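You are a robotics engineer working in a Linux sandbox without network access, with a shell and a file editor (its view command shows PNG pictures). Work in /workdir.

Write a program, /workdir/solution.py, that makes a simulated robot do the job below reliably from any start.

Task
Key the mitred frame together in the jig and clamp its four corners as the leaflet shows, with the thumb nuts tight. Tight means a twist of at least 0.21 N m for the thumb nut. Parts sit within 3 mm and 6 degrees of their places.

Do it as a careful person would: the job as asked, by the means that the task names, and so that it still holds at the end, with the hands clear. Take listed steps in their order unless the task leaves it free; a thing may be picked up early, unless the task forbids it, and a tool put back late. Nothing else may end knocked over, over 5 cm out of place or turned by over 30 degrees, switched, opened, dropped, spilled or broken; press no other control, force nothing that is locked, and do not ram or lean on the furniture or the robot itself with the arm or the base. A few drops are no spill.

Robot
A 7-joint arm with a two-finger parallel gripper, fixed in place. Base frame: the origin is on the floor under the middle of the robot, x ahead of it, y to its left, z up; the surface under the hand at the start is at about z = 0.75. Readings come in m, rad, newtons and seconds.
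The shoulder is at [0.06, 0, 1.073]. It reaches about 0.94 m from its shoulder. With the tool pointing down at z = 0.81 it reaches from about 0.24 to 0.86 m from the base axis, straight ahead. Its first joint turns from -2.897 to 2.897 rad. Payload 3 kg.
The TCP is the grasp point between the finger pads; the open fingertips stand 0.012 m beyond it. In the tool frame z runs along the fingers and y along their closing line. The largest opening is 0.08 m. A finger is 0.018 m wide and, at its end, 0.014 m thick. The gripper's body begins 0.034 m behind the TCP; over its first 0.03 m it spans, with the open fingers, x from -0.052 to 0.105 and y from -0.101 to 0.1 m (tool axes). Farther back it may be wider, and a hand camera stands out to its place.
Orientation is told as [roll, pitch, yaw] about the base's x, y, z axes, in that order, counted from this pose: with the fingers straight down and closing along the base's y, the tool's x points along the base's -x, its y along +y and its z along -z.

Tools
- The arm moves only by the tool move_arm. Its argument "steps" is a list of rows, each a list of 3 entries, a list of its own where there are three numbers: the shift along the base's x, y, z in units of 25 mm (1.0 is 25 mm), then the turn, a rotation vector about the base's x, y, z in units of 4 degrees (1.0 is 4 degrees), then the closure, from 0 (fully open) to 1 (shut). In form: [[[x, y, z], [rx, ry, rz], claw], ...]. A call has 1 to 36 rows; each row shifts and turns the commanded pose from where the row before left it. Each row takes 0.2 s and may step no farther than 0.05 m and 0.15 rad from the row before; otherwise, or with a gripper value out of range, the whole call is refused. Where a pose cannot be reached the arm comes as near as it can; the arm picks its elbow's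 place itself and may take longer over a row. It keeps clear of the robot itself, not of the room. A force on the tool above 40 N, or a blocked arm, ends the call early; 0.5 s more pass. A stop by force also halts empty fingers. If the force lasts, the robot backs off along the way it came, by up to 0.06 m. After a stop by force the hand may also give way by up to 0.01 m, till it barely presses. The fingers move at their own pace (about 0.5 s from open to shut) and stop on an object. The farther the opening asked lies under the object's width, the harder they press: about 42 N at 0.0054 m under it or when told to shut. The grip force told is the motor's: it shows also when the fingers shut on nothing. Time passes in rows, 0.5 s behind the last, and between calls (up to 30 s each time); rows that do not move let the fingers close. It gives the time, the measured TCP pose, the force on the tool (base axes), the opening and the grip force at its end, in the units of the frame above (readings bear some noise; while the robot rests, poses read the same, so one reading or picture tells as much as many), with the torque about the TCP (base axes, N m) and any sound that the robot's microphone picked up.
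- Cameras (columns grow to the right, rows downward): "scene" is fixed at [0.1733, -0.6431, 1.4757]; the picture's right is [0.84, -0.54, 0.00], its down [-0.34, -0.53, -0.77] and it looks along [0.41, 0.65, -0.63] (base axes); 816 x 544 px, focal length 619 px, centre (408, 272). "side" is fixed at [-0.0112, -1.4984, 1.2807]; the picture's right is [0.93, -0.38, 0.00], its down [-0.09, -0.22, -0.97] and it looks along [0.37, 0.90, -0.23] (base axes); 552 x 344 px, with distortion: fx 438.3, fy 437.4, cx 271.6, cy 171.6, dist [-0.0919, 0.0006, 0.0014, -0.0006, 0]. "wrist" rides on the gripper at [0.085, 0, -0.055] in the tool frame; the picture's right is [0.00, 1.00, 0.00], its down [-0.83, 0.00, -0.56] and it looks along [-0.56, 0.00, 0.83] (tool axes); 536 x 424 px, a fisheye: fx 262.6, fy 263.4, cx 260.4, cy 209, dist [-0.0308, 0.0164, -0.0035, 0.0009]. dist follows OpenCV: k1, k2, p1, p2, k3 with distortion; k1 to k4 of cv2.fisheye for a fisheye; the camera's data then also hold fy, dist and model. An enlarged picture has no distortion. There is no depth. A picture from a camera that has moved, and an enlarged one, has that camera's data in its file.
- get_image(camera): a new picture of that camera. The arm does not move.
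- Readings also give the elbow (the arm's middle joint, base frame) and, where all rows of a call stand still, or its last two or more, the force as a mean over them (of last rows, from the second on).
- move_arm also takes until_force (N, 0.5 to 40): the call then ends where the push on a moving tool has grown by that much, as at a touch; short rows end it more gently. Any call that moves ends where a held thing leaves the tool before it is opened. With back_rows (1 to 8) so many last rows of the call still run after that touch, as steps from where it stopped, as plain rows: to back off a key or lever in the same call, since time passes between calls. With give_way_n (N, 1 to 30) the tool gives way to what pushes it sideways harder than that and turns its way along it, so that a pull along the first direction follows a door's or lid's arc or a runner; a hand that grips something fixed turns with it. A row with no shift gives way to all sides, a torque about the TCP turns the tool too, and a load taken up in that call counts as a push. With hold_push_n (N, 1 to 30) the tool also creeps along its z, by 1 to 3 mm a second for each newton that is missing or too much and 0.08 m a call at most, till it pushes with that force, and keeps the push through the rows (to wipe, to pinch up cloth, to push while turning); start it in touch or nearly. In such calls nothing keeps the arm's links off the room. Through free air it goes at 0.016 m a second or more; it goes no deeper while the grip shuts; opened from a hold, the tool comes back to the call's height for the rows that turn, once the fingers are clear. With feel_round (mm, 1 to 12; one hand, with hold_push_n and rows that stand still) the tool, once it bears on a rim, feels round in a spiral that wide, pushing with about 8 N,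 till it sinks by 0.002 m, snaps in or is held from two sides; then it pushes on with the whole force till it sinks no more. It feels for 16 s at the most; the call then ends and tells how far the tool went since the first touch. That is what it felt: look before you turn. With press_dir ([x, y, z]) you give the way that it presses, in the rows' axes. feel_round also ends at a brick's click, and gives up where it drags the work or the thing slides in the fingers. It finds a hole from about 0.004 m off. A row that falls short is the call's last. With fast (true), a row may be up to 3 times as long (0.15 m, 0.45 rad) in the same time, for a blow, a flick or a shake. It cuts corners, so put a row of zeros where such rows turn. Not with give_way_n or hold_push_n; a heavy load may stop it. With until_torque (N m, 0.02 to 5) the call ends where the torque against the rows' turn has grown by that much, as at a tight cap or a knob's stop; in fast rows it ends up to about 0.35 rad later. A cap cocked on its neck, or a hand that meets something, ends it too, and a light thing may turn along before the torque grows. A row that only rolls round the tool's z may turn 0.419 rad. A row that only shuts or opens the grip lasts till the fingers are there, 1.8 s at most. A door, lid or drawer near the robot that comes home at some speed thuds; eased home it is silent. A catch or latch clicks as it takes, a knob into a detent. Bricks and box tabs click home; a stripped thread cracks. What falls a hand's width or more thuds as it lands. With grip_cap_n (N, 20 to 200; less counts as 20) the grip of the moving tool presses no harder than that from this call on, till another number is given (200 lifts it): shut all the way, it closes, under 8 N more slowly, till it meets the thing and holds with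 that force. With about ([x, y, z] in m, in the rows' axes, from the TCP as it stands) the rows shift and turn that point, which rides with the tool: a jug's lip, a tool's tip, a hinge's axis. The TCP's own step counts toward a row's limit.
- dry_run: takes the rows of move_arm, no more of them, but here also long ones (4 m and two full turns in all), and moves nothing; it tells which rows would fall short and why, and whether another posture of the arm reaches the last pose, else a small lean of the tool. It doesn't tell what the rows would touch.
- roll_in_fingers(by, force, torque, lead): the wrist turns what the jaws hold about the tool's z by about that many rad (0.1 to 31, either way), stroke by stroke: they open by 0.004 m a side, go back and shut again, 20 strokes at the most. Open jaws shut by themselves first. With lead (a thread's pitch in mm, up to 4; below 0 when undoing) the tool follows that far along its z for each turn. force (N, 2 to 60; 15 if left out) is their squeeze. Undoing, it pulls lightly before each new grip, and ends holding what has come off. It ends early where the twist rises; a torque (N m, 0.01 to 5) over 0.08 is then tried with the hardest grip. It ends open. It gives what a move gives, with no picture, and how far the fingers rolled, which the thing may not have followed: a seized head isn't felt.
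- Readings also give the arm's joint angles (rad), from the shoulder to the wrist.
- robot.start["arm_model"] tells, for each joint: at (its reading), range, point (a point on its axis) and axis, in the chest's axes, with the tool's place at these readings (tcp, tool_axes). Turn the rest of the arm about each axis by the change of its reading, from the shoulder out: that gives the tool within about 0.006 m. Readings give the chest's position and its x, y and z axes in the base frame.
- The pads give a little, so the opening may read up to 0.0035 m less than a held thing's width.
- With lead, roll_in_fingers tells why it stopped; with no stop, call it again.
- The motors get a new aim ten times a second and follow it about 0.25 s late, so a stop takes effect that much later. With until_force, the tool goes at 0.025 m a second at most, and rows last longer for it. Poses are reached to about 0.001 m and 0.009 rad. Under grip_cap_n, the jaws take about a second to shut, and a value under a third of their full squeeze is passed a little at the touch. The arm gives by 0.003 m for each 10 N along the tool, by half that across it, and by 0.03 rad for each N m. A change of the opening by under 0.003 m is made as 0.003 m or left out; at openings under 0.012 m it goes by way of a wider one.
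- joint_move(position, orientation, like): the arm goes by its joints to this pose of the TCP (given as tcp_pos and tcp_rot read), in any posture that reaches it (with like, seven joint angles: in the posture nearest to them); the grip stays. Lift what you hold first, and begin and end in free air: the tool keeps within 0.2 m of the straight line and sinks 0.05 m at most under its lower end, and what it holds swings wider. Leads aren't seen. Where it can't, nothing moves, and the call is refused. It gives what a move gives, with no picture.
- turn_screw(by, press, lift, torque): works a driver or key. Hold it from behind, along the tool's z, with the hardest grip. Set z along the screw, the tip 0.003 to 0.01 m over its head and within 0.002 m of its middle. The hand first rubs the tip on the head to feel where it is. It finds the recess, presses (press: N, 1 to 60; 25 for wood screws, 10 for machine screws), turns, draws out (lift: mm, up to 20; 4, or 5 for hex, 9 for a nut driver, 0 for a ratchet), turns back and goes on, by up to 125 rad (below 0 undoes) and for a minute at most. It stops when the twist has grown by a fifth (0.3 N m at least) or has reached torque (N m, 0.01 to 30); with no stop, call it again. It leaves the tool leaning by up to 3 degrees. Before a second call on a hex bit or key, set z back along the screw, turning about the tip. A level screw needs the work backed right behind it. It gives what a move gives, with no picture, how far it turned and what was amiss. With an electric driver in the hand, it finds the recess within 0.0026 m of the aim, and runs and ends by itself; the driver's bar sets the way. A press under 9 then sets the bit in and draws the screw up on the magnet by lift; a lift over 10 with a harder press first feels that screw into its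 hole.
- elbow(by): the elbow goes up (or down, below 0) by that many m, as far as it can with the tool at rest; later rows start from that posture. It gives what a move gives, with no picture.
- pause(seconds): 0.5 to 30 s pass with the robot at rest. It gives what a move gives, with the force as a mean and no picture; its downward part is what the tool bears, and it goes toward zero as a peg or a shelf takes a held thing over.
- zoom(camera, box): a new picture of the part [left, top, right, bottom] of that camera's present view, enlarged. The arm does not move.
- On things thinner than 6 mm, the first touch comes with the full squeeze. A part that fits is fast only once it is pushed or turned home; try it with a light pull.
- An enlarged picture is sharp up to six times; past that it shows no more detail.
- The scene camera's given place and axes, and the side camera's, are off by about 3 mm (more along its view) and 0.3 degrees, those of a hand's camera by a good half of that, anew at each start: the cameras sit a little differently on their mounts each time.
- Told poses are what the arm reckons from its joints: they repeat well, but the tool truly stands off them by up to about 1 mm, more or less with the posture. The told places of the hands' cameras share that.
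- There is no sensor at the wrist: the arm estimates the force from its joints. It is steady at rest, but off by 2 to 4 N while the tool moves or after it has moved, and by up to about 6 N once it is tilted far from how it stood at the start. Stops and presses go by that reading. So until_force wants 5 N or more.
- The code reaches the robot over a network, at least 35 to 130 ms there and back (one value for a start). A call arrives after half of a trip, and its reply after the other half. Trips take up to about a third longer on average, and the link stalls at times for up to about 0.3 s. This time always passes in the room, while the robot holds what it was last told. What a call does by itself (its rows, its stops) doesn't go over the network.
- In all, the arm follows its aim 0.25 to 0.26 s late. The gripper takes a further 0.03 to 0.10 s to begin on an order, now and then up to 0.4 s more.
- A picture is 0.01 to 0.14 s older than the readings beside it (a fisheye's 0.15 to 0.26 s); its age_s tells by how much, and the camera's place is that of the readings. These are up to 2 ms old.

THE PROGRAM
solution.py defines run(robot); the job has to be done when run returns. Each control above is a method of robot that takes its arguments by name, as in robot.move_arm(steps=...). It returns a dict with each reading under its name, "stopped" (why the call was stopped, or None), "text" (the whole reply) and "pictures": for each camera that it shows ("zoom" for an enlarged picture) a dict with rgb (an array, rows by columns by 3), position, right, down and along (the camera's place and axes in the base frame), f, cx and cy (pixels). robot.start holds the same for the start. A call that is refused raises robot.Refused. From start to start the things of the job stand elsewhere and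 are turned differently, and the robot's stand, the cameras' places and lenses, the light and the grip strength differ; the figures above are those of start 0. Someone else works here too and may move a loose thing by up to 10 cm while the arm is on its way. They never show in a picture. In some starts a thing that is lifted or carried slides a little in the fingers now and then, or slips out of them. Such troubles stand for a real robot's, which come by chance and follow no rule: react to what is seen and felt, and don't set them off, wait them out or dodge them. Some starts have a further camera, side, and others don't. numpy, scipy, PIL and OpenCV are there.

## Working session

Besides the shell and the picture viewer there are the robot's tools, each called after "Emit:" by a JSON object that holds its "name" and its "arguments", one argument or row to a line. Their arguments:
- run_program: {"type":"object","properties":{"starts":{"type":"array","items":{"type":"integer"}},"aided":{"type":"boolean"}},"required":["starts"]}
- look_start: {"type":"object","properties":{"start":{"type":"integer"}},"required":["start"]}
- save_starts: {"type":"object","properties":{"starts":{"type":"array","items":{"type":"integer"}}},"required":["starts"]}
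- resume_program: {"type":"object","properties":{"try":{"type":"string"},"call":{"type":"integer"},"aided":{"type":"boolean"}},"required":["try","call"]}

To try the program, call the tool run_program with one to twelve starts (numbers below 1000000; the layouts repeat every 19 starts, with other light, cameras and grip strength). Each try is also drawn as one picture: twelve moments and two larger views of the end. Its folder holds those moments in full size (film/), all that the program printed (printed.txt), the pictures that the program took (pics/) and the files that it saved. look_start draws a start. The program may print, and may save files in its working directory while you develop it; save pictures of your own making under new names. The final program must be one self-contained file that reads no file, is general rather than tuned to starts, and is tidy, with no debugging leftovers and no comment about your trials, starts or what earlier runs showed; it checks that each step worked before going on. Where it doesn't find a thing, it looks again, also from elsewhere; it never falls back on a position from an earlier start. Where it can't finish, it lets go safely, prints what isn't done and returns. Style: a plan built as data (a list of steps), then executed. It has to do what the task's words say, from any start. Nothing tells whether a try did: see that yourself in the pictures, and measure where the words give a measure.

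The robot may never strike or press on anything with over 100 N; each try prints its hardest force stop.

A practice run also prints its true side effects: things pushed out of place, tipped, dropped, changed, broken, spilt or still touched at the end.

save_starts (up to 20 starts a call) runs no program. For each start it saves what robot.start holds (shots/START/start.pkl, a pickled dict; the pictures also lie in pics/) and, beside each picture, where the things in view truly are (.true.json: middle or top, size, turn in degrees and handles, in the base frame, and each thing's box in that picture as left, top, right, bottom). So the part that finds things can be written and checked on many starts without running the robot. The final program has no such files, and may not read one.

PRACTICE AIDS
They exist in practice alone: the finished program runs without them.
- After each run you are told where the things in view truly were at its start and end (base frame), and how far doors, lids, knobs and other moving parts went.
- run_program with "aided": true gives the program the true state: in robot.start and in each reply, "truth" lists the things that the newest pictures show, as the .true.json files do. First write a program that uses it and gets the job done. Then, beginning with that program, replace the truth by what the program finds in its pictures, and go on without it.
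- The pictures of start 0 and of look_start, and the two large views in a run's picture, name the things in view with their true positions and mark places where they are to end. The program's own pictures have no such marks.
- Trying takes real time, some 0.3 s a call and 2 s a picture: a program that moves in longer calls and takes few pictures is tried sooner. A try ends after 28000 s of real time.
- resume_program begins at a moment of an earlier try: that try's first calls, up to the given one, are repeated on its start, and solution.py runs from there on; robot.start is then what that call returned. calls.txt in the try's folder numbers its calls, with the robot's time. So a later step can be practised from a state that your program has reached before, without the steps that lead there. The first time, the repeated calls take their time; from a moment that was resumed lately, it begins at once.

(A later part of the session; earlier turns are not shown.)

```bash
cd /workdir && wc -l src/*.py && cat src/d_arm.py
```

```text
   221 src/a_geom.py
   177 src/b_parts.py
   413 src/c_vision.py
   176 src/d_arm.py
   333 src/e_bench.py
   211 src/f_grips.py
   446 src/g_worker.py
    42 src/h_plan.py
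  2019 total


# --------------------------------------------------------------------------- the arm

SHOULDER = np.array([0.06, 0.0, 1.073])
ARM_LENGTHS = (0.3266, 0.3928)          # from the shoulder to the elbow, and on to the wrist
BACK_BEND = 18 * DEG                    # of the fingers, from the line through the elbow and the wrist
ROLL_RANGE = (-108 * DEG, 198 * DEG)    # the hand's yaw, counted from the bearing of its place
STILL = [0.0, 0.0, 0.0]


def hand_pose(place, yaw, lean=STILL):
    """Fingers down, turned by yaw and then leant by a level rotation vector."""
    return frame(place, turn(lean) @ turn((0, 0, yaw)) @ FINGERS_DOWN)


def bearing(place):
    return np.arctan2(place[1] - SHOULDER[1], place[0] - SHOULDER[0])


def yaw_and_lean(hand):
    """The inverse of hand_pose, with the yaw that the wrist's range has."""
    lean = turn_onto(-UP, hand[:3, 2])
    middle = bearing(hand[:3, 3]) + np.mean(ROLL_RANGE)
    return middle + wrap(yaw_of(turn(-lean) @ hand[:3, :3] @ FINGERS_DOWN) - middle), lean


def wrist_of(hand):
    """Where the forearm ends."""
    flange = hand[:3, 3] - 0.207 * hand[:3, 2]
    return flange + 0.088 * unit((SHOULDER - flange) @ hand[:3, :2] @ hand[:3, :2].T)


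def roll_of(hand):
    return yaw_and_lean(hand)[0] - bearing(hand[:3, 3])


def reach_left(hand):
    """By how much the arm could still stretch or fold with the hand there; below 0 it cannot."""
    stretch = np.linalg.norm(wrist_of(hand) - SHOULDER)
    return min(0.719 - stretch, stretch - 0.24)


def bend_left(hand):
    """By how much the wrist could still bend back with the hand there and the elbow up; below 0 it cannot."""
    to_wrist, (upper, fore) = wrist_of(hand) - SHOULDER, ARM_LENGTHS
    stretch, outwards = np.linalg.norm(to_wrist), unit(to_wrist * [1, 1, 0])
    at_wrist = np.arccos(np.clip((stretch ** 2 + fore ** 2 - upper ** 2) / (2 * stretch * fore), -1, 1))
    forearm, fingers = (np.arctan2(way @ outwards, -way[2]) for way in (to_wrist, hand[:3, 2]))
    return forearm - at_wrist - fingers + BACK_BEND


def ease_of(hand):
    """Below 0 where the arm cannot take the pose; up to 1 where it has room to spare."""
    roll = roll_of(hand)
    return min(reach_left(hand) / 0.02, bend_left(hand) / 0.25,
               (roll - ROLL_RANGE[0]) / 0.5, (ROLL_RANGE[1] - roll) / 0.5, 1.0)


def between(start, goal, stride=0.04, swing=0.13, ease=True):
    """The poses of a straight move, the goal included, on which the wrist stays in its range."""
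    (yaw_a, lean_a), (yaw_b, lean_b) = yaw_and_lean(start), yaw_and_lean(goal)
    way = goal[:3, 3] - start[:3, 3]
    turned = np.hypot(yaw_b - yaw_a, np.linalg.norm(lean_b - lean_a))
    count = max(1, int(np.ceil(max(np.linalg.norm(way) / stride, turned / swing) - 1e-6)))
    weights = np.r_[0.4, np.ones(count - 1), 0.6] if ease and count > 1 else np.ones(count)
    return [hand_pose(start[:3, 3] + way * share, yaw_a + (yaw_b - yaw_a) * share, lean_a + (lean_b - lean_a) * share)
            for share in np.cumsum(weights) / weights.sum()]


class Setback(Exception):
    """Something went wrong that another go may mend."""


class Arm:
    """The robot's controls, with all poses in the frame in which its hand camera is told."""

    def __init__(self, robot):
        self.robot, self.reading = robot, robot.start
        self.lens = robot.start["pictures"]["wrist"]
        self.camera_error = np.eye(4)   # the camera's true pose, from its told one
        self.offset = np.zeros(3)       # the hand's place as its camera tells it, from the TCP's reading
        self.goal = self.hand           # where the rows have sent the hand; each picture sets it right
        self.closure = 0.0

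    @property
    def hand(self):
        axes = Rotation.from_euler("xyz", self.reading["tcp_rot"]).as_matrix()
        return frame(self.reading["tcp_pos"] + self.offset, axes @ FINGERS_DOWN)

    @property
    def opening(self):
        return self.reading["gripper_width"]

    @property
    def twist(self):
        """How hard the thing in the fingers resists being turned clockwise."""
        return self.reading["wrist_torque"][2]

    @property
    def wound_up(self):
        """Whether the upper arm has twisted far from its plain posture, as it does little by little."""
        return abs(self.reading["joint angles"][2]) > 0.95

    def call(self, control, **arguments):
        """Runs a control that leaves the hand wherever it ends."""
        self.reading = control(**arguments)
        self.goal = self.hand

    def run(self, poses, rest=0, **options):
        """Goes through the poses, a row for each; tells whether it got to the end."""
        poses = [self.goal, *poses]
        rows = [[((b[:3, 3] - a[:3, 3]) / 0.025).tolist(), (turn_between(a, b) / (4 * DEG)).tolist(), self.closure]
                for a, b in zip(poses, poses[1:])] + [[STILL, STILL, self.closure]] * rest
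        for start in range(0, len(rows), 36):
            self.call(self.robot.move_arm, steps=rows[start:start + 36], **options)
            if self.reading["stopped"]:
                if 'asked' not in self.reading['stopped'] and 'sank' not in self.reading['stopped']: log('STOPPED', self.reading['stopped'], self.hand[:3, 3], self.reading['contact_force'])  #dev
                return False
        self.goal = poses[-1]
        return True

    def move(self, *goals):
        """Goes straight from goal to goal and comes to rest; tells whether it got to the end."""
        return self.run([pose for a, b in zip([self.goal, *goals], goals) for pose in between(a, b)], rest=2)

    def feel_to(self, goal, force=6.0):
        """A slow move that ends at a touch; tells whether it got to the goal untouched."""
        return self.run(between(self.goal, goal, 4 * MM, ease=False), until_force=force)

    def roll(self, angle, step=24 * DEG, **options):
        """Turns the hand about the upright through its TCP; tells whether it got to the end."""
        count = int(np.ceil(abs(angle) / step - 1e-6))
        pivot = frame(self.goal[:3, 3])
        return self.run([nudge(pivot, leeway(yaw=share * angle / DEG)) @ self.goal
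                         for share in np.arange(1, count + 1) / count], rest=2, **options)

    def unwind(self):
        """Goes back to the plain posture and to the same pose, for which the hand needs free air."""
        joints, ahead = self.reading["joint angles"], bearing(self.hand[:3, 3])
        plain = [ahead, joints[1] * np.cos(joints[0] - ahead), 0, joints[3], 0, joints[5], -roll_of(self.hand)]
        self.call(self.robot.joint_move, position=self.reading["tcp_pos"], orientation=self.reading["tcp_rot"],
                  like=[float(angle) for angle in plain])
        log('unwound', np.array(joints), np.array(self.reading['joint angles']))  #dev

    def set_opening(self, opening):
        self.closure = float(np.clip(1 - opening / FULL_OPENING, 0, 1))

    def grip(self, opening):
        self.set_opening(opening)
        self.run([], rest=1)

    def view_from(self, picture):
        told = frame(picture["position"], np.array([picture["right"], picture["down"], picture["along"]]).T)
        told[:3, :3] = Rotation.from_matrix(told[:3, :3]).as_matrix()
        hand = self.goal = told @ inverse(MOUNT)
        self.offset = hand[:3, 3] - self.reading["tcp_pos"]
        return View(picture["rgb"], told @ self.camera_error, (picture["f"], picture.get("fy", picture["f"])),
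                    (picture["cx"], picture["cy"]), picture["dist"] if picture.get("model") == "fisheye" else None,
                    hand, self.opening)

    def look(self):
        return self.view_from(self.robot.get_image(camera="wrist")["pictures"]["wrist"])

    def zoom(self, points, margin=5 * MM):
        """An enlarged picture of the points and a margin round them, as far as the camera has them in view."""
        lens = self.lens
        whole = View(lens["rgb"], self.hand @ MOUNT @ self.camera_error, (lens["f"], lens["fy"]),
                     (lens["cx"], lens["cy"]), lens["dist"])
        points = np.reshape(points, (-1, 3))
        pixels = whole.project((points[:, None] + np.vstack([np.eye(3), -np.eye(3)]) * margin).reshape(-1, 3))
        low, high = (np.clip(end, [40, 0], whole.size - [40, 30]) for end in (pixels.min(0), pixels.max(0)))
        half = np.clip((high - low).max() / 2, 32, 170)
        middle = np.clip((low + high) / 2, half, whole.size - half)
        window = [int(value) for value in (*(middle - half), *(middle + half))]
        return self.view_from(self.robot.zoom(camera="wrist", box=window)["pictures"]["zoom"])
```

```bash
cd /workdir && cat src/g_worker.py
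```

```text
# --------------------------------------------------------------------------- doing the job

SURVEY = ((0.72, 0), (0.72, -0.35), (0.42, -0.35), (0.38, 0), (0.42, 0.37), (0.64, 0.37))
SURVEY_HEIGHT = TABLE + 0.29
LEAD = 1.25 * MM / (2 * np.pi)      # of the studs' thread, for each radian
THREAD = 7.5 * MM                   # how far a nut runs down once its thread has caught
TWIST = 0.42                        # N m; tight means 0.21, and the rest allows for the wrist's rough reading


class Worker:
    def __init__(self, robot):
        self.arm, self.bench = Arm(robot), Bench()
        self.eyes = Eyes(self.arm, self.bench)
        self.held = None        # the part in the hand, with its pose in the hand's axes
        self.goes = 0           # how often it may yet be tried in its place without a new grip
        self.unfound = 0        # how many things the last survey did not find
        self.begun = False      # whether the hand has been at any part

    # ---- getting about

    def mind_load(self):
        if self.held and (self.arm.opening < 6 * MM or "left the tool" in (self.arm.reading["stopped"] or "")):
            name, self.held = self.held.kind.name, None
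            raise Setback(f"the {name} slipped out of the fingers")

    def go(self, *goals):
        arm = self.arm
        arrived = arm.move(*goals)
        self.mind_load()
        if not arrived:
            raise Setback(f"a move ended early ({arm.reading['stopped']})")
        if np.linalg.norm((arm.hand - goals[-1])[:3, 3]) > 8 * MM:
            log('short', arm.hand[:3, 3], goals[-1][:3, 3], yaw_and_lean(goals[-1]), reach_left(goals[-1]), np.array(arm.reading['joint angles']), str(arm.reading.get('out of reach, approached as far as the arm can'))[:90], quiet=False)  #dev
            arm.goal = arm.hand
            raise Setback("the arm fell short of its goal")

    def travel(self, goal):
        """Goes to a pose that is clear of everything, over or round what is in the way."""
        arm, obstacles = self.arm, self.bench.obstacles()
        loads = [(np.eye(4), hand_boxes(arm.opening if self.held else FULL_OPENING))]
        if self.held:
            loads.append((self.held.pose, self.held.kind.shape.extents[None]))
        if arm.wound_up:
            ahead = bearing(arm.goal[:3, 3]) / 2
            aloft = flat(0, 0, 0, ahead) @ hand_pose((0.47, 0, SURVEY_HEIGHT), roll_of(arm.goal) / 2)
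            self.go(*plan_way(arm.goal, aloft, loads, obstacles))
            arm.unwind()
        self.go(*plan_way(arm.goal, goal, loads, obstacles))

    def come_down(self, hand, what):
        """Lowers the open fingers round something."""
        self.begun = True
        if not self.arm.feel_to(hand, 7):
            log('met', (self.arm.hand - hand)[:3, 3] * 1e3)  #dev
            self.go(raised(self.arm.goal, 0.05))
            raise Setback(f"the fingers met something on the way down to the {what}")

    # ---- getting to know the table

    def find_jig(self):
        """Finds the jig, and learns from it how the hand's camera sits on its mount."""
        arm = self.arm
        jig = self.eyes.spot_jig()
        for x, y in SURVEY:
            if jig is None:
                self.go(at_height(arm.goal, SURVEY_HEIGHT), hand_pose((x, y, SURVEY_HEIGHT), 0))
                jig = self.eyes.spot_jig()
        if jig is None:
            raise Setback("the jig is nowhere to be seen")
        views = []
        for yaw in np.array([180, 90, -90, 0]) * DEG:
            self.go(hand_pose(jig[:3, 3] + UP * 0.17, yaw + bearing(jig[:3, 3])))
            views.append(arm.look())
        jig, error = calibrate(views, jig)
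        log('cal', jig[:3, 3], yaw_of(jig), error[:3, 3] * 1e3, support_of(views, [(JIG, jig)]))  #dev
        if support_of(views, [(JIG, jig)]) < 0.4:
            raise Setback("the pictures of the jig do not agree")
        self.bench.jig, arm.camera_error = jig, arm.camera_error @ error

    def survey(self):
        """Looks over the table until everything is accounted for: first from over the hand, then from elsewhere."""
        arm, bench, start = self.arm, self.bench, self.arm.goal
        arm.set_opening(FULL_OPENING)
        lookouts = [hand_pose((x, y + bench.jig[1, 3], SURVEY_HEIGHT), 0) for x, y in SURVEY]
        if self.begun:
            here = drawn_in(hand_pose([*start[:2, 3], SURVEY_HEIGHT], 0))
            lookouts = [here, *sorted(lookouts, key=lambda lookout: np.linalg.norm(lookout - here))]
        examined = []
        for change in (np.eye(4), flat(0, 0, 0.07, -1.2), flat(0, 0, 0.07, 1.2)):
            tops = []
            for lookout in (lookout @ change for lookout in lookouts):
                if bench.missing() and ease_of(lookout) > 0:
                    self.travel(lookout)
                    tops.append(self.eyes.take_stock())
                    self.clear_doubts()
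            oddities = [oddity for top in tops for oddity in bench.oddities(top)]
            oddities.sort(key=lambda oddity: np.linalg.norm(oddity[0] - start[:3, 3]) - 40 * min(oddity[2], 12 * MM))
            if bench.missing(): log('oddities', [(*s[:2].round(3), c, round(d * 1e3)) for s, c, d in oddities])  #dev
            limit = len(examined) + 4
            for spot, colour, _ in oddities:
                kinds = [kind for kind in KINDS if kind in bench.lacking() and kind.colour == colour]
                if kinds and len(examined) < limit and all(np.linalg.norm(spot - old) > 0.025 for old in examined):
                    examined.append(spot)
                    self.examine(spot, kinds)
        self.unfound = bench.missing()
        log('survey', [len(bench.stock(k)) for k in KINDS], 'missing', self.unfound, 'jig', bench.jig[:2, 3], 'leaflet', bench.leaflet is not None and (bench.leaflet[:2, 3], yaw_of(bench.leaflet)), quiet=not self.unfound)  #dev

    def clear_doubts(self):
        """Examines the parts that have turned up since the work began, for they may have tumbled."""
        bench = self.bench
        for part in [part for part in bench.loose if part.doubtful]:
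            part.doubtful = False
            if self.begun:
                bench.loose.remove(part)
                self.examine(part.middle, [kind for kind in KINDS if kind.colour == part.kind.colour
                                           and kind in [part.kind, *bench.lacking()]])

    def examine(self, spot, kinds):
        """Looks at a spot from three sides for a part that has tipped over or lies on something."""
        size = max(kind.shape.radius for kind in kinds)
        tops, views = [], []
        self.arm.set_opening(FULL_OPENING)
        for roll in np.array([-75, 45, 165]) * DEG:
            hand = vantage(hand_pose(spot + UP * (0.08 + size), bearing(spot) + roll), self.bench.obstacles())
            if hand is not None:
                self.travel(hand)
                tops.append(self.eyes.from_above())
                views.append(self.arm.zoom([spot, spot + UP * 0.025], size + 0.03))
        dump('stray', [top.source for top in tops], self.eyes.table_colour, views, spot, [KINDS.index(k) for k in kinds], self.bench)  #dev
        part = make_out(tops, views, spot, kinds, self.bench)
        if part:
            self.bench.loose.append(part)

    # ---- picking up and putting down

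    def working_grip(self, slot, parts):
        """The best grip on one of the parts with which it can go straight into the slot; None if there is none."""
        bench, grips = self.bench, []
        for part in parts:
            if part.kind is slot.kind and bench.stands(part):
                obstacles, place = bench.obstacles(but=part), bench.jig @ slot.place
                grips.append(best_grip(working_grips(part), obstacles,
                                       lambda grip: best_place(slot.kind, place, grip.hold, obstacles)[0]))
        return max(filter(None, grips), key=lambda grip: grip.merit, default=None)

    def carrying_grip(self, parts):
        """The best grip on one of the parts with which it can be moved elsewhere; None if there is none."""
        grips = [best_grip(rough_grips(part), self.bench.obstacles(but=part)) for part in parts]
        return max(filter(None, grips), key=lambda grip: grip.merit, default=None)

    def pick(self, grip, choose_again):
        """Takes hold of a part after a close look at it and at what is round it."""
        arm, part, name = self.arm, grip.part, grip.part.kind.name
        arm.set_opening(grip.opening)
        self.travel(raised(grip.hand, 0.055))
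        self.eyes.take_stock(near=0.26)
        if part not in self.bench.loose or not self.eyes.pin_down(part):
            raise Setback(f"the {name} is not where it was")
        before, grip = grip, choose_again()
        if grip is None:
            raise Setback(f"the {name} cannot be gripped as it lies")
        arm.set_opening(grip.opening)
        if abs(grip.hold - before.hold).max() > 1e-3:
            self.travel(raised(grip.hand, 0.055))
        part.tried += (grip.hold,)
        self.go(raised(grip.hand, 0.03))
        if not self.eyes.still_there(part, arm.look()):
            raise Setback(f"the {name} is not where it was")
        self.go(raised(grip.hand, 0.03))
        self.come_down(grip.hand, name)
        pose = inverse(arm.hand) @ grip.hand @ inverse(grip.hold)
        arm.grip(0)
        log('picked', name, part.middle, 'up', part.pose[2, :3], 'lean', yaw_and_lean(grip.hand)[1], 'askew', np.array(grip.askew), 'reach', reach_left(grip.hand), 'w', arm.opening * 1e3, grip.width * 1e3, 'open', grip.opening * 1e3, 'err', (arm.hand - grip.hand)[:3, 3] * 1e3, arm.reading['contact_force'], arm.reading['gripper_force'])  #dev
        self.bench.loose.remove(part)
        if not grip.width - 6 * MM < arm.opening < grip.breadth + 4 * MM:
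            self.let_go()
            raise Setback(f"the fingers missed the {name}")
        self.held, self.goes = Part(part.kind, pose), 0

    def put_down(self):
        """Sets the held part on a free spot within easy reach, as nearly upright as its grip allows."""
        arm, kind, hold = self.arm, self.held.kind, inverse(self.held.pose)
        pose = free_spot(self.bench, self.held, arm.opening, arm.goal)
        if pose is None:
            raise Setback(f"there is no room to put the {kind.name} down")
        self.held.tried += (pose,)
        self.travel(raised(pose @ hold, 0.035))
        arm.feel_to(raised(pose @ hold, -6 * MM))
        log('put down', kind.name, pose[:3, 3], 'up', pose[2, :3], 'lean', yaw_and_lean(pose @ hold)[1], (arm.hand - pose @ hold)[2, 3] * 1e3)  #dev
        self.let_go()
        self.examine(carry(pose, kind.shape.middle), [kind])

    def let_go(self):
        """Opens the fingers a little, draws them out along their length and lifts the hand."""
        self.held = None
        self.arm.grip(self.arm.opening + 8 * MM)
        clear = self.arm.goal @ frame((0, 0, -0.035))
        self.go(clear, raised(clear, 0.025))

    def drag(self, part, hand, shift):
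        """Draws a part along the table, with the shut fingers pressing lightly on its top."""
        arm = self.arm
        self.travel(raised(hand, 0.05))
        arm.grip(0)
        self.bench.loose.remove(part)
        if not arm.feel_to(raised(hand, -8 * MM)):
            arm.run(between(arm.goal, shifted(arm.goal, shift), 2 * MM), hold_push_n=5, press_dir=(-UP).tolist())
        log('dragged', part.kind.name, part.middle, shift, (arm.hand - hand)[:3, 3], arm.reading['contact_force'])  #dev
        arm.goal = arm.hand
        self.go(raised(arm.goal, 0.05))
        self.examine(part.middle + shift, [part.kind])

    def free_one(self, parts):
        """Moves one of the parts, or else a neighbour, for a better grip; tells whether there was a way to."""
        grip = self.carrying_grip(parts) or self.carrying_grip(self.bench.neighbours(parts))
        if grip:
            self.pick(grip, lambda: self.carrying_grip([grip.part]))
            self.put_down()
            return True
        for part in parts:
            way = best_drag(part, self.bench)
            if way:
                self.drag(part, *way)
                return True
        return False

    def fetch(self, slot):
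        """Gets a part for the slot into the hand. What lies on the jig comes first."""
        bench = self.bench
        dev_before(self, slot)  #dev
        for _ in range(6):
            self.clear_doubts()
            self.unfound = min(self.unfound, bench.missing())
            if bench.missing() > self.unfound or not bench.stock(slot.kind):
                self.survey()
            for parts in ([part for part in bench.loose if bench.over_plate(part.middle)], bench.stock(slot.kind)):
                grip = self.working_grip(slot, parts)
                if grip:
                    self.pick(grip, lambda: self.working_grip(slot, [grip.part]))
                    self.goes = 2
                    dev_picked(self, slot)  #dev
                    return
                if self.free_one(parts):
                    break
            else:
                break
        for part in bench.stock(slot.kind):
            part.doubtful = True
        raise Setback(f"no {slot.kind.name} " + ("can be gripped" if bench.stock(slot.kind) else "is to be seen"))

    def take(self, slot):
        """Has a part for the slot in the hand. One that is held already is kept if it is worth another go."""
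        if self.held:
            self.eyes.find_held(self.arm.look(), self.held)
            if self.held.support < 0.5 or not self.goes:
                self.put_down()
        if not self.held:
            self.fetch(slot)
        self.goes -= 1

    # ---- fitting

    def sight(self, place, jig, doubt):
        """Where the held part and the jig are, from the same pictures; gives (hand, part, jig)."""
        arm, bench, shape = self.arm, self.bench, self.held.kind.shape
        place = jig @ place
        views = [arm.look()]
        if shape.radius < 0.05:
            views.append(arm.zoom([carry(at, shape.corners) for at in (arm.hand @ self.held.pose, place)], 12 * MM))
        pose = self.eyes.find_held(views[-1], self.held)
        marks = [(JIG, jig), *((slot.kind.shape, jig @ at) for slot, at in bench.fitted.items())]
        hiders = [(shape, pose), (STUDS, jig)]
        shift, _ = fit(views, marks, place, leeway(1.5, 1.5, 0.4, 0.03, 0.03, 0.3) * doubt, hiders)
        log(' sight', 'jig %.2f' % _, mv(shift, place))  #dev
        snap(views[-1], [(shape, pose)] + [(s, shift @ p) for s, p in marks], 'sight', hiders[1:])  #dev
        return views[0].hand, pose, shift @ jig

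    def line_up(self, slot, place):
        """Brings the held part from high above to just over its place; gives the hand's height with the part home."""
        corners, jig = slot.kind.shape.corners, self.bench.jig
        for share, doubt in ((1, 1), (1, 0.1), (0.7, 0.03), (0.5, 0.03), (0.5, 0.03), (0, 0.03)):
            hand, pose, jig = self.sight(place, jig, doubt)
            if self.held.support < 0.5:
                raise Setback(f"it is not clear how the {slot.kind.name} sits in the fingers")
            over, pivot = raised(jig @ place, slot.rim + 5 * MM), frame(pose[:3, 3])
            move = np.r_[(over - pose)[:3, 3], turn_between(pose, over)]
            if np.linalg.norm(move[3:5]) < 0.5 * DEG:
                move[3:5] = 0
            shifts = carry(nudge(pivot, move) @ pose, corners) - carry(pose, corners)
            miss = np.linalg.norm(shifts[:, :2], axis=1).max()
            log('  miss', miss * 1e3, move * 1e3)  #dev
            if (miss * share < slot.play and abs(move[2]) < 3 * MM) or not share:
                return hand[2, 3] - (pose - jig @ place)[2, 3]
            self.go(nudge(pivot, move * share) @ hand)

    def lower(self, slot, home):
        """Lets the held part down into its place, feeling round for the way in wherever it stops short."""
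        arm = self.arm
        arm.feel_to(raised(arm.goal, home - 4 * MM - arm.hand[2, 3]))
        self.mind_load()
        log(' lowered', slot.name, (arm.hand[2, 3] - home) * 1e3, arm.reading['contact_force'], bool(arm.reading['stopped']))  #dev
        before = np.inf
        while home + slot.short < arm.hand[2, 3] < before - 1.5 * MM:
            before = arm.hand[2, 3]
            arm.run([], rest=2, hold_push_n=10, feel_round=3)
            arm.goal = arm.hand
            self.mind_load()
            log(' felt', slot.name, (arm.hand[2, 3] - home) * 1e3, arm.reading['text'].split('chest axes')[-1][50:].replace('\n', ' '))  #dev
        if arm.hand[2, 3] > home + slot.short:
            self.give_up(slot, f"the {slot.kind.name} does not go into its place")

    def give_up(self, slot, why):
        """Lifts the held part off its place again."""
        self.go(raised(self.arm.goal, slot.rim + 10 * MM))
        raise Setback(why)

    def place(self, slot, place):
        """Sets the held part in its place, which is given in the jig's axes."""
        self.travel(raised(self.bench.jig @ place, slot.rim + 50 * MM) @ inverse(self.held.pose))
        self.lower(slot, self.line_up(slot, place))

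    def confirm(self, slot):
        """Sees, if need be from two more sides, that a fitted part sits as it should."""
        bench = self.bench
        over = carry(bench.jig, slot.place[:3, 3]) + UP * 0.1
        for roll in (None, 0, 120 * DEG):
            hand = None if roll is None else vantage(hand_pose(over, bearing(over) + roll), bench.obstacles())
            if hand is not None:
                self.travel(hand)
            if self.eyes.in_place(slot):
                return
        if slot.kind is not NUT:    # whether a nut is still on its stud, the next grip on it tells
            del bench.fitted[slot]
        raise Setback(f"the {slot.kind.name} does not sit in its place")

    def fit_part(self, slot):
        bench = self.bench
        if slot not in bench.fitted:
            self.take(slot)
            _, pose = best_place(slot.kind, bench.jig @ slot.place, inverse(self.held.pose), bench.obstacles())
            place = inverse(bench.jig) @ pose
            self.place(slot, place)
            bench.fitted[slot] = place
            self.let_go()
        self.confirm(slot)

    def fit_nut(self, slot):
        bench = self.bench
        if slot not in bench.fitted:
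            self.take(slot)
        stud = carry(bench.jig @ slot.place, NUT.grip_at)
        yaw, stroke = free_stroke(stud, bench.obstacles(but=slot))
        if slot not in bench.fitted:
            place = flat(*slot.place[:3, 3], yaw_of(hand_pose(STILL, yaw) @ self.held.pose) - yaw_of(bench.jig))
            self.place(slot, place)
            self.start_thread(slot, stroke)
            bench.fitted[slot] = raised(place, THREAD - stroke * LEAD)
            self.let_go()
        self.run_down(slot, hand_pose(stud, yaw), stroke)
        self.confirm(slot)

    def start_thread(self, slot, stroke):
        """Turns the held nut under a light push, and tries with a light pull whether its thread has caught."""
        arm = self.arm
        arm.roll(-stroke, 12 * DEG, hold_push_n=6)
        arm.goal = before = arm.hand
        arm.run(between(before, raised(before, 9 * MM), 1.5 * MM, ease=False), rest=2, until_force=15)
        self.mind_load()
        log(' pulled', (arm.hand - before)[2, 3] * 1e3, arm.reading['contact_force'], bool(arm.reading['stopped']))  #dev
        if arm.hand[2, 3] - before[2, 3] > 1.5 * MM:
            self.give_up(slot, "the nut's thread did not catch")

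    def run_down(self, slot, home, stroke):
        """Screws a nut down its stud, stroke by stroke, until it is tight. Each stroke starts over home."""
        arm, fitted = self.arm, self.bench.fitted

        def height():
            return (fitted[slot] - slot.place)[2, 3]

        if DEV.get('skip_run'): return  #dev
        arm.set_opening(NUT.width + 20 * MM)
        self.travel(raised(home, 0.045))
        home = shifted(home, self.eyes.centre_on(slot))
        self.go(raised(home, 0.035))
        self.come_down(raised(home, height()), NUT.name)
        tight = False
        while not tight and height() > -3 * MM:
            arm.grip(0)
            log(' stroke', height() * 1e3, (arm.hand - home)[:3, 3] * 1e3, arm.opening * 1e3, arm.reading['contact_force'])  #dev
            if abs(arm.opening - NUT.width) > 6 * MM:
                del fitted[slot]
                self.let_go()
                raise Setback("the nut has come off its stud")
            fitted[slot] = raised(fitted[slot], -stroke * LEAD)
            if height() > 0.7 * MM:
                arm.roll(-stroke)
            else:
                tight = self.tighten(stroke)
            arm.grip(NUT.width + 20 * MM)
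            if not tight:
                arm.roll(yaw_and_lean(home)[0] - yaw_and_lean(arm.goal)[0])
                self.go(raised(home, max(0, height())))
        fitted[slot] = raised(fitted[slot], -height())
        self.go(raised(arm.goal, 0.06))
        if not tight:
            raise Setback("the nut does not get tight")

    def tighten(self, stroke):
        """A slow stroke that ends where the nut takes the twist; tells whether it did.

        It has taken it too once its lobes begin to prise the fingers apart, which takes more than that twist."""
        arm = self.arm
        end = yaw_and_lean(arm.goal)[0] - stroke
        twists, snug, wary = [0, 0], arm.opening, 0
        while (left := yaw_and_lean(arm.goal)[0] - end) > DEG:
            if wary:
                arm.roll(-min(left, 3 * DEG))
                wary -= 1
            elif not arm.roll(-min(left, 16 * DEG), 4 * DEG, until_torque=0.3):
                wary = 5
            twists.append(arm.twist)
            snug = min(snug, arm.opening)
            if wary or arm.twist > 0.2: log('  twist', arm.twist, left / DEG, arm.opening * 1e3, arm.reading['contact_force'], bool(arm.reading['stopped']))  #dev
            if np.mean(twists[-3:]) > TWIST or arm.twist > 1.8 * TWIST or arm.opening > snug + 0.5 * MM:
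                log('tight', np.array(twists[-4:]), (arm.opening - snug) * 1e3)  #dev
                return True
            if arm.twist > 0.25:
                wary = max(wary, 2)
        return False

    def unload(self):
        if self.held:
            self.put_down()

    def withdraw(self):
        """Ends with an open hand, well above the table. What is still held is set down where it is."""
        if self.held:
            self.arm.feel_to(raised(self.arm.goal, TABLE - self.arm.goal[2, 3]))
            self.let_go()
        self.arm.grip(min(FULL_OPENING, self.arm.opening + 8 * MM))
        if self.bench.jig is not None:
            self.travel(hand_pose(self.bench.jig[:3, 3] + [-0.05, 0, 0.2], 0))
        self.arm.grip(FULL_OPENING)
        self.arm.look()  #dev
```

```bash
cd /workdir && cat src/h_plan.py && grep -h "unwound" runs/03*/log.txt | head -40; echo; head -50 runs/035_start66/log.txt | cut -c1-220
```

```text
# --------------------------------------------------------------------------- the plan

@dataclass
class Step:
    name: str
    action: Callable
    arguments: tuple = ()
    tries: int = 3


PLAN = [Step("find the jig", Worker.find_jig),
        Step("look over the table", Worker.survey),
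        *(Step(f"fit the {slot.name}", Worker.fit_part, (slot,), 10) for slot in SLOTS if slot.kind is not NUT),
        *(Step(f"screw on the {slot.name}", Worker.fit_nut, (slot,), 10) for slot in SLOTS if slot.kind is NUT)]
ENDING = [Step("put down what is held", Worker.unload),
          Step("move clear", Worker.withdraw)]
UNREADABLE = (ValueError, IndexError, cv2.error)    # what comes of a picture that makes no sense


def carry_out(worker, step):
    """Tries a step until it works; tells whether it did."""
    checkpoint(worker, step)  #dev
    for _ in range(step.tries):
        try:
            step.action(worker, *step.arguments)
            return True
        except (Setback, worker.arm.robot.Refused, *UNREADABLE) as setback:
            print(f"{step.name}: {setback}")
            log('SETBACK', step.name, setback, '' if isinstance(setback, Setback) else __import__('traceback').format_exc())  #dev
    return False


def run(robot):
    worker = Worker(robot)
    worker, begin = dev_worker(robot)  #dev
    left = list(itertools.dropwhile(lambda step: carry_out(worker, step), PLAN))  #final
    left = list(itertools.dropwhile(lambda step: carry_out(worker, step), PLAN[begin:DEV.get('last')]))  #dev
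    left += [step for step in ENDING if not carry_out(worker, step)]
    left = left[:1]  #dev
    print("Not done: " + "; ".join(step.name for step in left) if left else "Done.")
 386.2 unwound [-0.16,-0.45,0.62,2.53,0.31,1.01,0.24] [0.46,-0.37,0.03,2.54,0.02,0.96,0.48]
 521.4 unwound [0.28,-0.46,-0.65,2.54,-0.33,1.01,-0.74] [-0.36,-0.37,-0.03,2.55,-0.02,0.96,-0.98]
 999.4 unwound [1.75,0.62,-2.21,2.51,0.55,1.11,0.17] [-0.52,-0.37,0.12,2.54,0.06,0.98,0.56]
1102.3 unwound [1.89,0.66,-2.2,2.52,0.59,1.11,0.16] [-0.31,-0.39,0.07,2.56,0.04,0.96,0.59]
 464.9 unwound [-0.82,-0.62,0.91,2.52,0.54,1.1,-0.81] [0.04,-0.38,0.11,2.56,0.05,0.97,-0.41]
 514.8 unwound [0.3,-0.48,-0.71,2.53,-0.37,1.01,0.45] [-0.47,-0.37,0.03,2.54,0.01,0.96,0.15]
 709.5 unwound [-2.01,0.63,2.23,2.52,-0.55,1.11,-0.98] [0.15,-0.38,0.,2.55,-0.01,0.98,-1.42]
 927.1 unwound [-0.81,-0.61,0.89,2.52,0.53,1.09,-1.84] [0.16,-0.38,-0.01,2.55,-0.,0.96,-1.42]
 398.1 unwound [0.92,-0.58,-0.84,2.54,-0.49,1.06,1.04] [0.02,-0.39,0.01,2.56,0.,0.96,0.66]
 449.1 unwound [1.83,0.71,-2.14,2.51,0.64,1.15,0.12] [-0.41,-0.38,0.17,2.55,0.07,0.97,0.57]
 934.3 unwound [1.13,-0.65,-0.94,2.52,-0.57,1.12,1.12] [0.12,-0.38,0.01,2.56,0.,0.97,0.67]
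 492.7 unwound [0.97,-0.86,-1.08,2.49,-0.78,1.26,0.37] [-0.53,-0.39,0.27,2.55,0.13,0.97,-0.35]
 522.6 unwound [-1.78,0.67,2.17,2.52,-0.59,1.12,-0.93] [0.17,-0.38,0.14,2.55,0.07,0.97,-1.45]
 869.3 unwound [-1.79,0.71,2.15,2.52,-0.64,1.15,-0.9] [0.4,-0.38,-0.12,2.56,-0.06,0.96,-1.36]
 985.2 unwound [0.5,-0.56,-0.85,2.52,-0.48,1.06,-0.02] [-0.49,-0.37,0.09,2.54,0.04,0.96,-0.43]
1064.8 unwound [-1.88,0.61,2.24,2.52,-0.52,1.09,-1.] [0.41,-0.38,-0.1,2.55,-0.04,0.97,-1.39]
1320.5 unwound [2.44,0.64,-2.21,2.52,0.57,1.11,0.24] [0.24,-0.38,0.07,2.55,0.03,0.96,0.68]
1403.8 unwound [0.33,-0.48,-0.7,2.53,-0.36,1.02,-0.12] [-0.43,-0.37,0.03,2.55,0.02,0.96,-0.42]
1444.8 unwound [-2.15,0.63,2.24,2.53,-0.55,1.1,-1.] [0.14,-0.39,-0.12,2.56,-0.05,0.96,-1.4]
1575.1 unwound [0.36,-0.49,-0.72,2.53,-0.38,1.03,-0.1] [-0.36,-0.38,-0.04,2.55,-0.02,0.96,-0.38]
1288.7 unwound [-0.97,-0.51,0.74,2.53,0.38,1.03,-0.68] [-0.26,-0.38,0.05,2.55,0.02,0.97,-0.39]
1454.8 unwound [2.37,0.59,-2.28,2.53,0.5,1.07,0.1] [0.14,-0.38,0.01,2.55,0.,0.97,0.5]
  29.1 unwound [2.22,0.7,-2.16,2.52,0.63,1.15,-0.49] [0.03,-0.39,0.1,2.56,0.05,0.97,-0.02]
 114.1 unwound [-1.75,0.64,2.19,2.51,-0.57,1.12,0.11] [0.3,-0.37,0.07,2.54,0.03,0.98,-0.37]
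 461.4 unwound [0.71,-0.63,-0.93,2.52,-0.56,1.11,0.15] [-0.42,-0.38,0.13,2.55,0.06,0.97,-0.33]
 504.6 unwound [-1.97,0.67,2.19,2.52,-0.59,1.12,-0.95] [0.29,-0.39,-0.13,2.55,-0.06,0.97,-1.38]
 787.0 unwound [-2.28,0.57,2.32,2.54,-0.47,1.06,-1.07] [0.05,-0.39,-0.05,2.56,-0.02,0.97,-1.42]
 131.1 unwound [1.04,-0.5,-0.72,2.54,-0.38,1.02,-1.11] [0.31,-0.37,-0.02,2.55,-0.01,0.97,-1.4]
 244.8 unwound [0.33,-0.48,-0.7,2.53,-0.35,1.01,-0.11] [-0.42,-0.37,0.02,2.55,0.01,0.96,-0.41]
 358.0 unwound [2.09,0.7,-2.16,2.51,0.62,1.15,-0.48] [-0.05,-0.38,0.07,2.55,0.03,0.98,-0.01]
  26.8 unwound [0.9,-0.58,-0.85,2.53,-0.49,1.07,0.39] [-0.06,-0.38,0.06,2.56,0.02,0.96,-0.02]
 195.1 unwound [-0.25,-0.46,0.68,2.53,0.33,1.01,0.19] [0.43,-0.36,0.02,2.54,0.01,0.96,0.45]
 530.2 unwound [0.46,-0.54,-0.81,2.52,-0.44,1.05,-0.04] [-0.47,-0.37,0.07,2.55,0.03,0.96,-0.42]
 597.5 unwound [-0.69,-0.53,0.78,2.54,0.42,1.04,-1.26] [0.17,-0.38,-0.04,2.56,-0.03,0.96,-0.9]
  39.5 unwound [0.24,-0.46,-0.65,2.53,-0.32,1.01,-0.19] [-0.46,-0.37,0.02,2.54,0.01,0.96,-0.46]
 122.2 unwound [-2.21,0.6,2.27,2.53,-0.51,1.08,0.4] [-0.06,-0.38,0.05,2.56,0.03,0.97,-0.03]
  40.2 unwound [0.36,-0.5,-0.72,2.53,-0.38,1.02,-0.1] [-0.43,-0.37,0.03,2.55,0.01,0.97,-0.41]
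 119.6 unwound [-2.22,0.6,2.27,2.53,-0.51,1.08,0.41] [-0.06,-0.39,0.06,2.56,0.02,0.97,-0.02]
  55.8 unwound [-0.24,-0.47,0.7,2.52,0.35,1.02,0.21] [0.44,-0.36,0.05,2.54,0.02,0.97,0.48]
1188.5 unwound [1.82,0.66,-2.19,2.52,0.59,1.12,0.15] [-0.44,-0.38,0.14,2.55,0.05,0.97,0.58]

   0.0 checkpoint 0 find the jig real 0.131
   0.0 jig 0.926 [0.6646,-0.0022,0.768] -0.004
  21.0 cal [0.6654,0.0009,0.7681] -0.005 [0.98,-0.16,2.64] 0.895
  21.0 checkpoint 9 look over the table real 17.594
  23.4   patch dark [0.6906,-0.3461,0.765] 383 butterfly key 0.235 0.669
  23.4   patch dark [0.6906,-0.3461,0.765] 383 thumb nut 0.867 0.810
  23.4   patch dark [0.8045,-0.2573,0.765] 266 butterfly key 0.949 0.784
  23.4   patch dark [0.8045,-0.2573,0.765] 266 thumb nut 0.270 0.844
  23.4   patch dark [0.827,-0.1707,0.765] 207 butterfly key 0.901 0.560
  23.4   patch dark [0.827,-0.1707,0.765] 207 thumb nut 0.228 0.668
  23.4   patch dark [0.826,-0.2173,0.765] 183 butterfly key 0.875 0.608
  23.4   patch dark [0.826,-0.2173,0.765] 183 thumb nut 0.264 0.589
  23.4   patch dark [0.6099,-0.2151,0.765] 174 butterfly key 0.184 0.622
  23.4   patch dark [0.6099,-0.2151,0.765] 174 thumb nut 0.194 0.533
  23.4   patch dark [0.6969,-0.3264,0.765] 68 butterfly key 0.206 0.636
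  23.4   patch dark [0.6969,-0.3264,0.765] 68 thumb nut 0.146 0.600
  28.7   still thumb nut 0.774 1.695
  28.7   still butterfly key 0.706 1.335
  28.7   still butterfly key 0.676 1.324
  28.7   still butterfly key 0.691 1.678
  28.7   patch red [0.8303,-0.3844,0.765] 904 hold-down 0.993 0.911
  28.7   patch red [0.7772,-0.4698,0.765] 889 hold-down 0.986 0.896
  28.7   patch red [0.6071,-0.4888,0.765] 831 hold-down 0.979 0.883
  28.7   patch dark [0.6124,-0.2352,0.765] 183 butterfly key 0.397 0.602
  28.7   patch dark [0.6124,-0.2352,0.765] 183 thumb nut 0.944 0.605
  28.7   patch dark [0.6449,-0.4648,0.765] 84 butterfly key 0.158 0.626
  28.7   patch dark [0.6449,-0.4648,0.765] 84 thumb nut 0.148 0.488
  33.6   patch red [0.4178,-0.3074,0.765] 750 hold-down 0.979 0.897
  33.6   patch dark [0.378,-0.1024,0.765] 281 butterfly key 0.228 0.757
  33.6   patch dark [0.378,-0.1024,0.765] 281 thumb nut 0.945 0.903
  33.6   patch dark [0.5417,-0.2493,0.765] 222 butterfly key 0.338 0.698
  33.6   patch dark [0.5417,-0.2493,0.765] 222 thumb nut 0.963 0.788
  33.6   patch dark [0.4397,-0.2081,0.765] 163 butterfly key 0.933 0.765
  33.6   patch dark [0.4397,-0.2081,0.765] 163 thumb nut 0.194 0.572
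  39.5 unwound [0.24,-0.46,-0.65,2.53,-0.32,1.01,-0.19] [-0.46,-0.37,0.02,2.54,0.01,0.96,-0.46]
  42.1   still thumb nut 0.780 1.680
  42.1   still butterfly key 0.860 2.212
  42.1   patch dark [0.5095,0.1709,0.765] 70 butterfly key 0.309 0.088
  42.1   patch dark [0.5095,0.1709,0.765] 70 thumb nut 0.127 0.256
  46.1   patch orange [0.5777,0.2266,0.765] 2378 long moulding 0.938 0.886
  46.1   patch orange [0.5777,0.2266,0.765] 2378 short moulding 0.751 0.922
  46.1   patch orange [0.6258,0.5426,0.765] 2009 long moulding 0.838 0.693
  46.1   patch orange [0.6258,0.5426,0.765] 2009 short moulding 0.983 0.965
  46.1   patch orange [0.5146,0.3531,0.765] 1942 long moulding 0.897 0.941
  46.1   patch orange [0.5146,0.3531,0.765] 1942 short moulding 0.763 0.940
  46.1   patch dark [0.5943,0.1844,0.765] 539 butterfly key 0.140 0.099
  46.1   patch dark [0.5943,0.1844,0.765] 539 thumb nut 0.062 0.775
  46.1   patch dark [0.5112,0.3803,0.765] 517 butterfly key 0.408 0.233
  46.1   patch dark [0.5112,0.3803,0.765] 517 thumb nut 0.111 0.355
  52.3   still long moulding 0.867 0.987
```

```bash
cd /workdir && grep -h "tight" runs/035*/log.txt | cut -c1-200; cat runs/035_start66/calls.txt | head -60 | cut -c1-260
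```

```text
 566.0 tight [0.51,0.3,0.34,0.44] 0.600
 728.6 tight [0.38,0.27,0.47,0.33] 1.200
 897.1 tight [0.17,0.33,0.21,0.29] 0.900
1070.3 tight [0.11,0.26,0.43,0.26] 1.200
 718.3 tight [0.27,0.38,0.47,0.52] 0.000
 928.1 tight [0.57,0.02,0.43,0.78] 0.000
1146.9 tight [-0.05,0.63,0.46,0.49] 0.000
1421.9 tight [0.26,0.45,0.46,0.54] 0.000
 280.2 tight way 0.006 [0.5914,0.2549,0.8591] ((2.34478598244326), array([ 0.00053454, -0.00226569,  0.        ])) 0.218 [0.9355,-0.1207,0.831] ((3.176103347428079), array([ 0.09666423, -0.6959737 ,  
 624.6 tight [0.33,0.39,0.44,0.4] 0.800
 784.7 tight [0.39,0.42,0.45,0.53] 0.700
 947.2 tight [0.22,-0.2,0.53,0.36] 0.700
1157.9 tight [0.28,0.36,0.56,0.68] 0.000
 730.1 tight [0.33,0.36,0.39,0.33] 1.100
 900.0 tight [-0.4,0.46,0.45,0.44] 0.800
1077.2 tight [0.15,0.44,0.4,0.46] 1.100
1289.2 tight [0.19,0.27,0.4,0.37] 1.100
1 0.2 s get_image
2 7.0 s move_arm
3 7.1 s get_image
4 10.9 s move_arm
5 10.9 s get_image
6 17.1 s move_arm
7 17.2 s get_image
8 21.0 s move_arm
9 21.1 s get_image
10 23.4 s move_arm
11 23.5 s get_image
12 23.7 s zoom
13 24.0 s zoom
14 24.3 s zoom
15 24.6 s zoom
16 24.9 s zoom
17 25.1 s zoom
18 28.7 s move_arm
19 28.8 s get_image
20 28.9 s zoom
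21 29.2 s zoom
22 29.6 s zoom
23 29.9 s zoom
24 30.2 s zoom
25 33.6 s move_arm
26 33.7 s get_image
27 33.8 s zoom
28 34.1 s zoom
29 34.4 s zoom
30 34.7 s zoom
31 37.5 s move_arm
32 39.5 s joint_move
33 42.1 s move_arm
34 42.1 s get_image
35 42.3 s zoom
36 46.1 s move_arm
37 46.2 s get_image
38 46.4 s zoom
39 47.2 s zoom
40 48.1 s zoom
41 48.9 s zoom
42 49.3 s zoom
43 52.3 s move_arm
44 52.4 s get_image
45 52.6 s zoom
46 53.4 s zoom
47 53.9 s zoom
48 61.1 s move_arm
49 61.1 s get_image
50 61.3 s get_image
51 62.6 s move_arm
52 62.7 s get_image
53 63.9 s move_arm
54 66.1 s move_arm
55 67.5 s move_arm
56 72.2 s move_arm
57 72.3 s get_image
58 75.4 s move_arm
59 75.5 s get_image
60 78.0 s move_arm
```

```bash
cd /workdir && grep -v "patch\|still" runs/035_start66/log.txt | sed -n 1,60p | cut -c1-260; sed -n 60,100p runs/035_start66/calls.txt
```

```text
   0.0 checkpoint 0 find the jig real 0.131
   0.0 jig 0.926 [0.6646,-0.0022,0.768] -0.004
  21.0 cal [0.6654,0.0009,0.7681] -0.005 [0.98,-0.16,2.64] 0.895
  21.0 checkpoint 9 look over the table real 17.594
  39.5 unwound [0.24,-0.46,-0.65,2.53,-0.32,1.01,-0.19] [-0.46,-0.37,0.02,2.54,0.01,0.96,-0.46]
  52.3 survey [2, 2, 4, 4, 4] missing 0 jig [0.6654,0.0009] leaflet (array([ 0.8812779 , -0.08991043]), (-0.024878295365445106))
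  52.3 checkpoint 47 fit the far long moulding real 72.205
  61.1 pin long moulding 0.960 [0.33 -0.43 0.00|0.0 0.0 0.1]
  67.5 picked long moulding [0.5115,0.352,0.7591] up [0.,0.,1.] lean [0.,0.,0.] askew [0,0,0] reach 0.213 w 35.400 36.000 open 48.000 err [-0.0548,-0.0835,0.429] [0.0, 0.9, 0.3] 36.100
  72.2 SETBACK fit the far long moulding it found no way there; nothing moved Traceback (most recent call last):
  File "solution.py", line 2004, in carry_out
    step.action(worker, *step.arguments)
    ~~~~~~~~~~~^^^^^^^^^^^^^^^^^^^^^^^^^
  File "solution.py", line 1875, in fit_part
    self.place(slot, place)
    ~~~~~~~~~~^^^^^^^^^^^^^
  File "solution.py", line 1852, in place
    self.travel(raised(self.bench.jig @ place, slot.rim + 50 * MM) @ inverse(self.held.pose))
    ~~~~~~~~~~~^^^^^^^^^^^^^^^^^^^^^^^^^^^^^^^^^^^^^^^^^^^^^^^^^^^^^^^^^^^^^^^^^^^^^^^^^^^^^^
  File "solution.py", line 1580, in travel
    arm.unwind()
    ~~~~~~~~~~^^
  File "solution.py", line 953, in unwind
    self.call(self.robot.joint_move, position=self.reading["tcp_pos"], orientation=self.reading["tcp_rot"],
    ~~~~~~~~~^^^^^^^^^^^^^^^^^^^^^^^^^^^^^^^^^^^^^^^^^^^^^^^^^^^^^^^^^^^^^^^^^^^^^^^^^^^^^^^^^^^^^^^^^^^^^^
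              like=[float(angle) for angle in plain])
              ^^^^^^^^^^^^^^^^^^^^^^^^^^^^^^^^^^^^^^^
  File "solution.py", line 918, in call
    self.reading = control(**arguments)
                   ~~~~~~~^^^^^^^^^^^^^
  File "solution.py", line 2072, in g
    return f(**k)
           ~~~~~~~~~~~~^^
Refused: it found no way there; nothing moved

  72.2  held 0.94 long moulding [-0.49 -0.16 -0.34|0.8 -2.0 -0.7] w 35.400
  75.4 SETBACK fit the far long moulding it found no way there; nothing moved Traceback (most recent call last):
  File "solution.py", line 2004, in carry_out
    step.action(worker, *step.arguments)
    ~~~~~~~~~~~^^^^^^^^^^^^^^^^^^^^^^^^^
  File "solution.py", line 1875, in fit_part
    self.place(slot, place)
    ~~~~~~~~~~^^^^^^^^^^^^^
  File "solution.py", line 1852, in place
    self.travel(raised(self.bench.jig @ place, slot.rim + 50 * MM) @ inverse(self.held.pose))
    ~~~~~~~~~~~^^^^^^^^^^^^^^^^^^^^^^^^^^^^^^^^^^^^^^^^^^^^^^^^^^^^^^^^^^^^^^^^^^^^^^^^^^^^^^
  File "solution.py", line 1580, in travel
    arm.unwind()
    ~~~~~~~~~~^^
  File "solution.py", line 953, in unwind
    self.call(self.robot.joint_move, position=self.reading["tcp_pos"], orientation=self.reading["tcp_rot"],
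    ~~~~~~~~~^^^^^^^^^^^^^^^^^^^^^^^^^^^^^^^^^^^^^^^^^^^^^^^^^^^^^^^^^^^^^^^^^^^^^^^^^^^^^^^^^^^^^^^^^^^^^^
              like=[float(angle) for angle in plain])
              ^^^^^^^^^^^^^^^^^^^^^^^^^^^^^^^^^^^^^^^
  File "solution.py", line 918, in call
    self.reading = control(**arguments)
60 78.0 s move_arm
61 78.1 s get_image
62 80.2 s move_arm
63 80.3 s get_image
64 81.9 s move_arm
65 82.1 s get_image
66 83.7 s move_arm
67 83.9 s get_image
68 85.5 s move_arm
69 85.7 s get_image
70 87.3 s move_arm
71 87.4 s get_image
72 89.1 s move_arm
73 89.2 s get_image
74 90.9 s move_arm
75 92.6 s move_arm
76 94.4 s move_arm
77 103.1 s move_arm
78 109.5 s move_arm
79 110.5 s move_arm
80 111.9 s move_arm
81 113.1 s move_arm
82 116.2 s move_arm
83 122.2 s joint_move
84 124.8 s move_arm
85 125.8 s move_arm
86 125.9 s get_image
```

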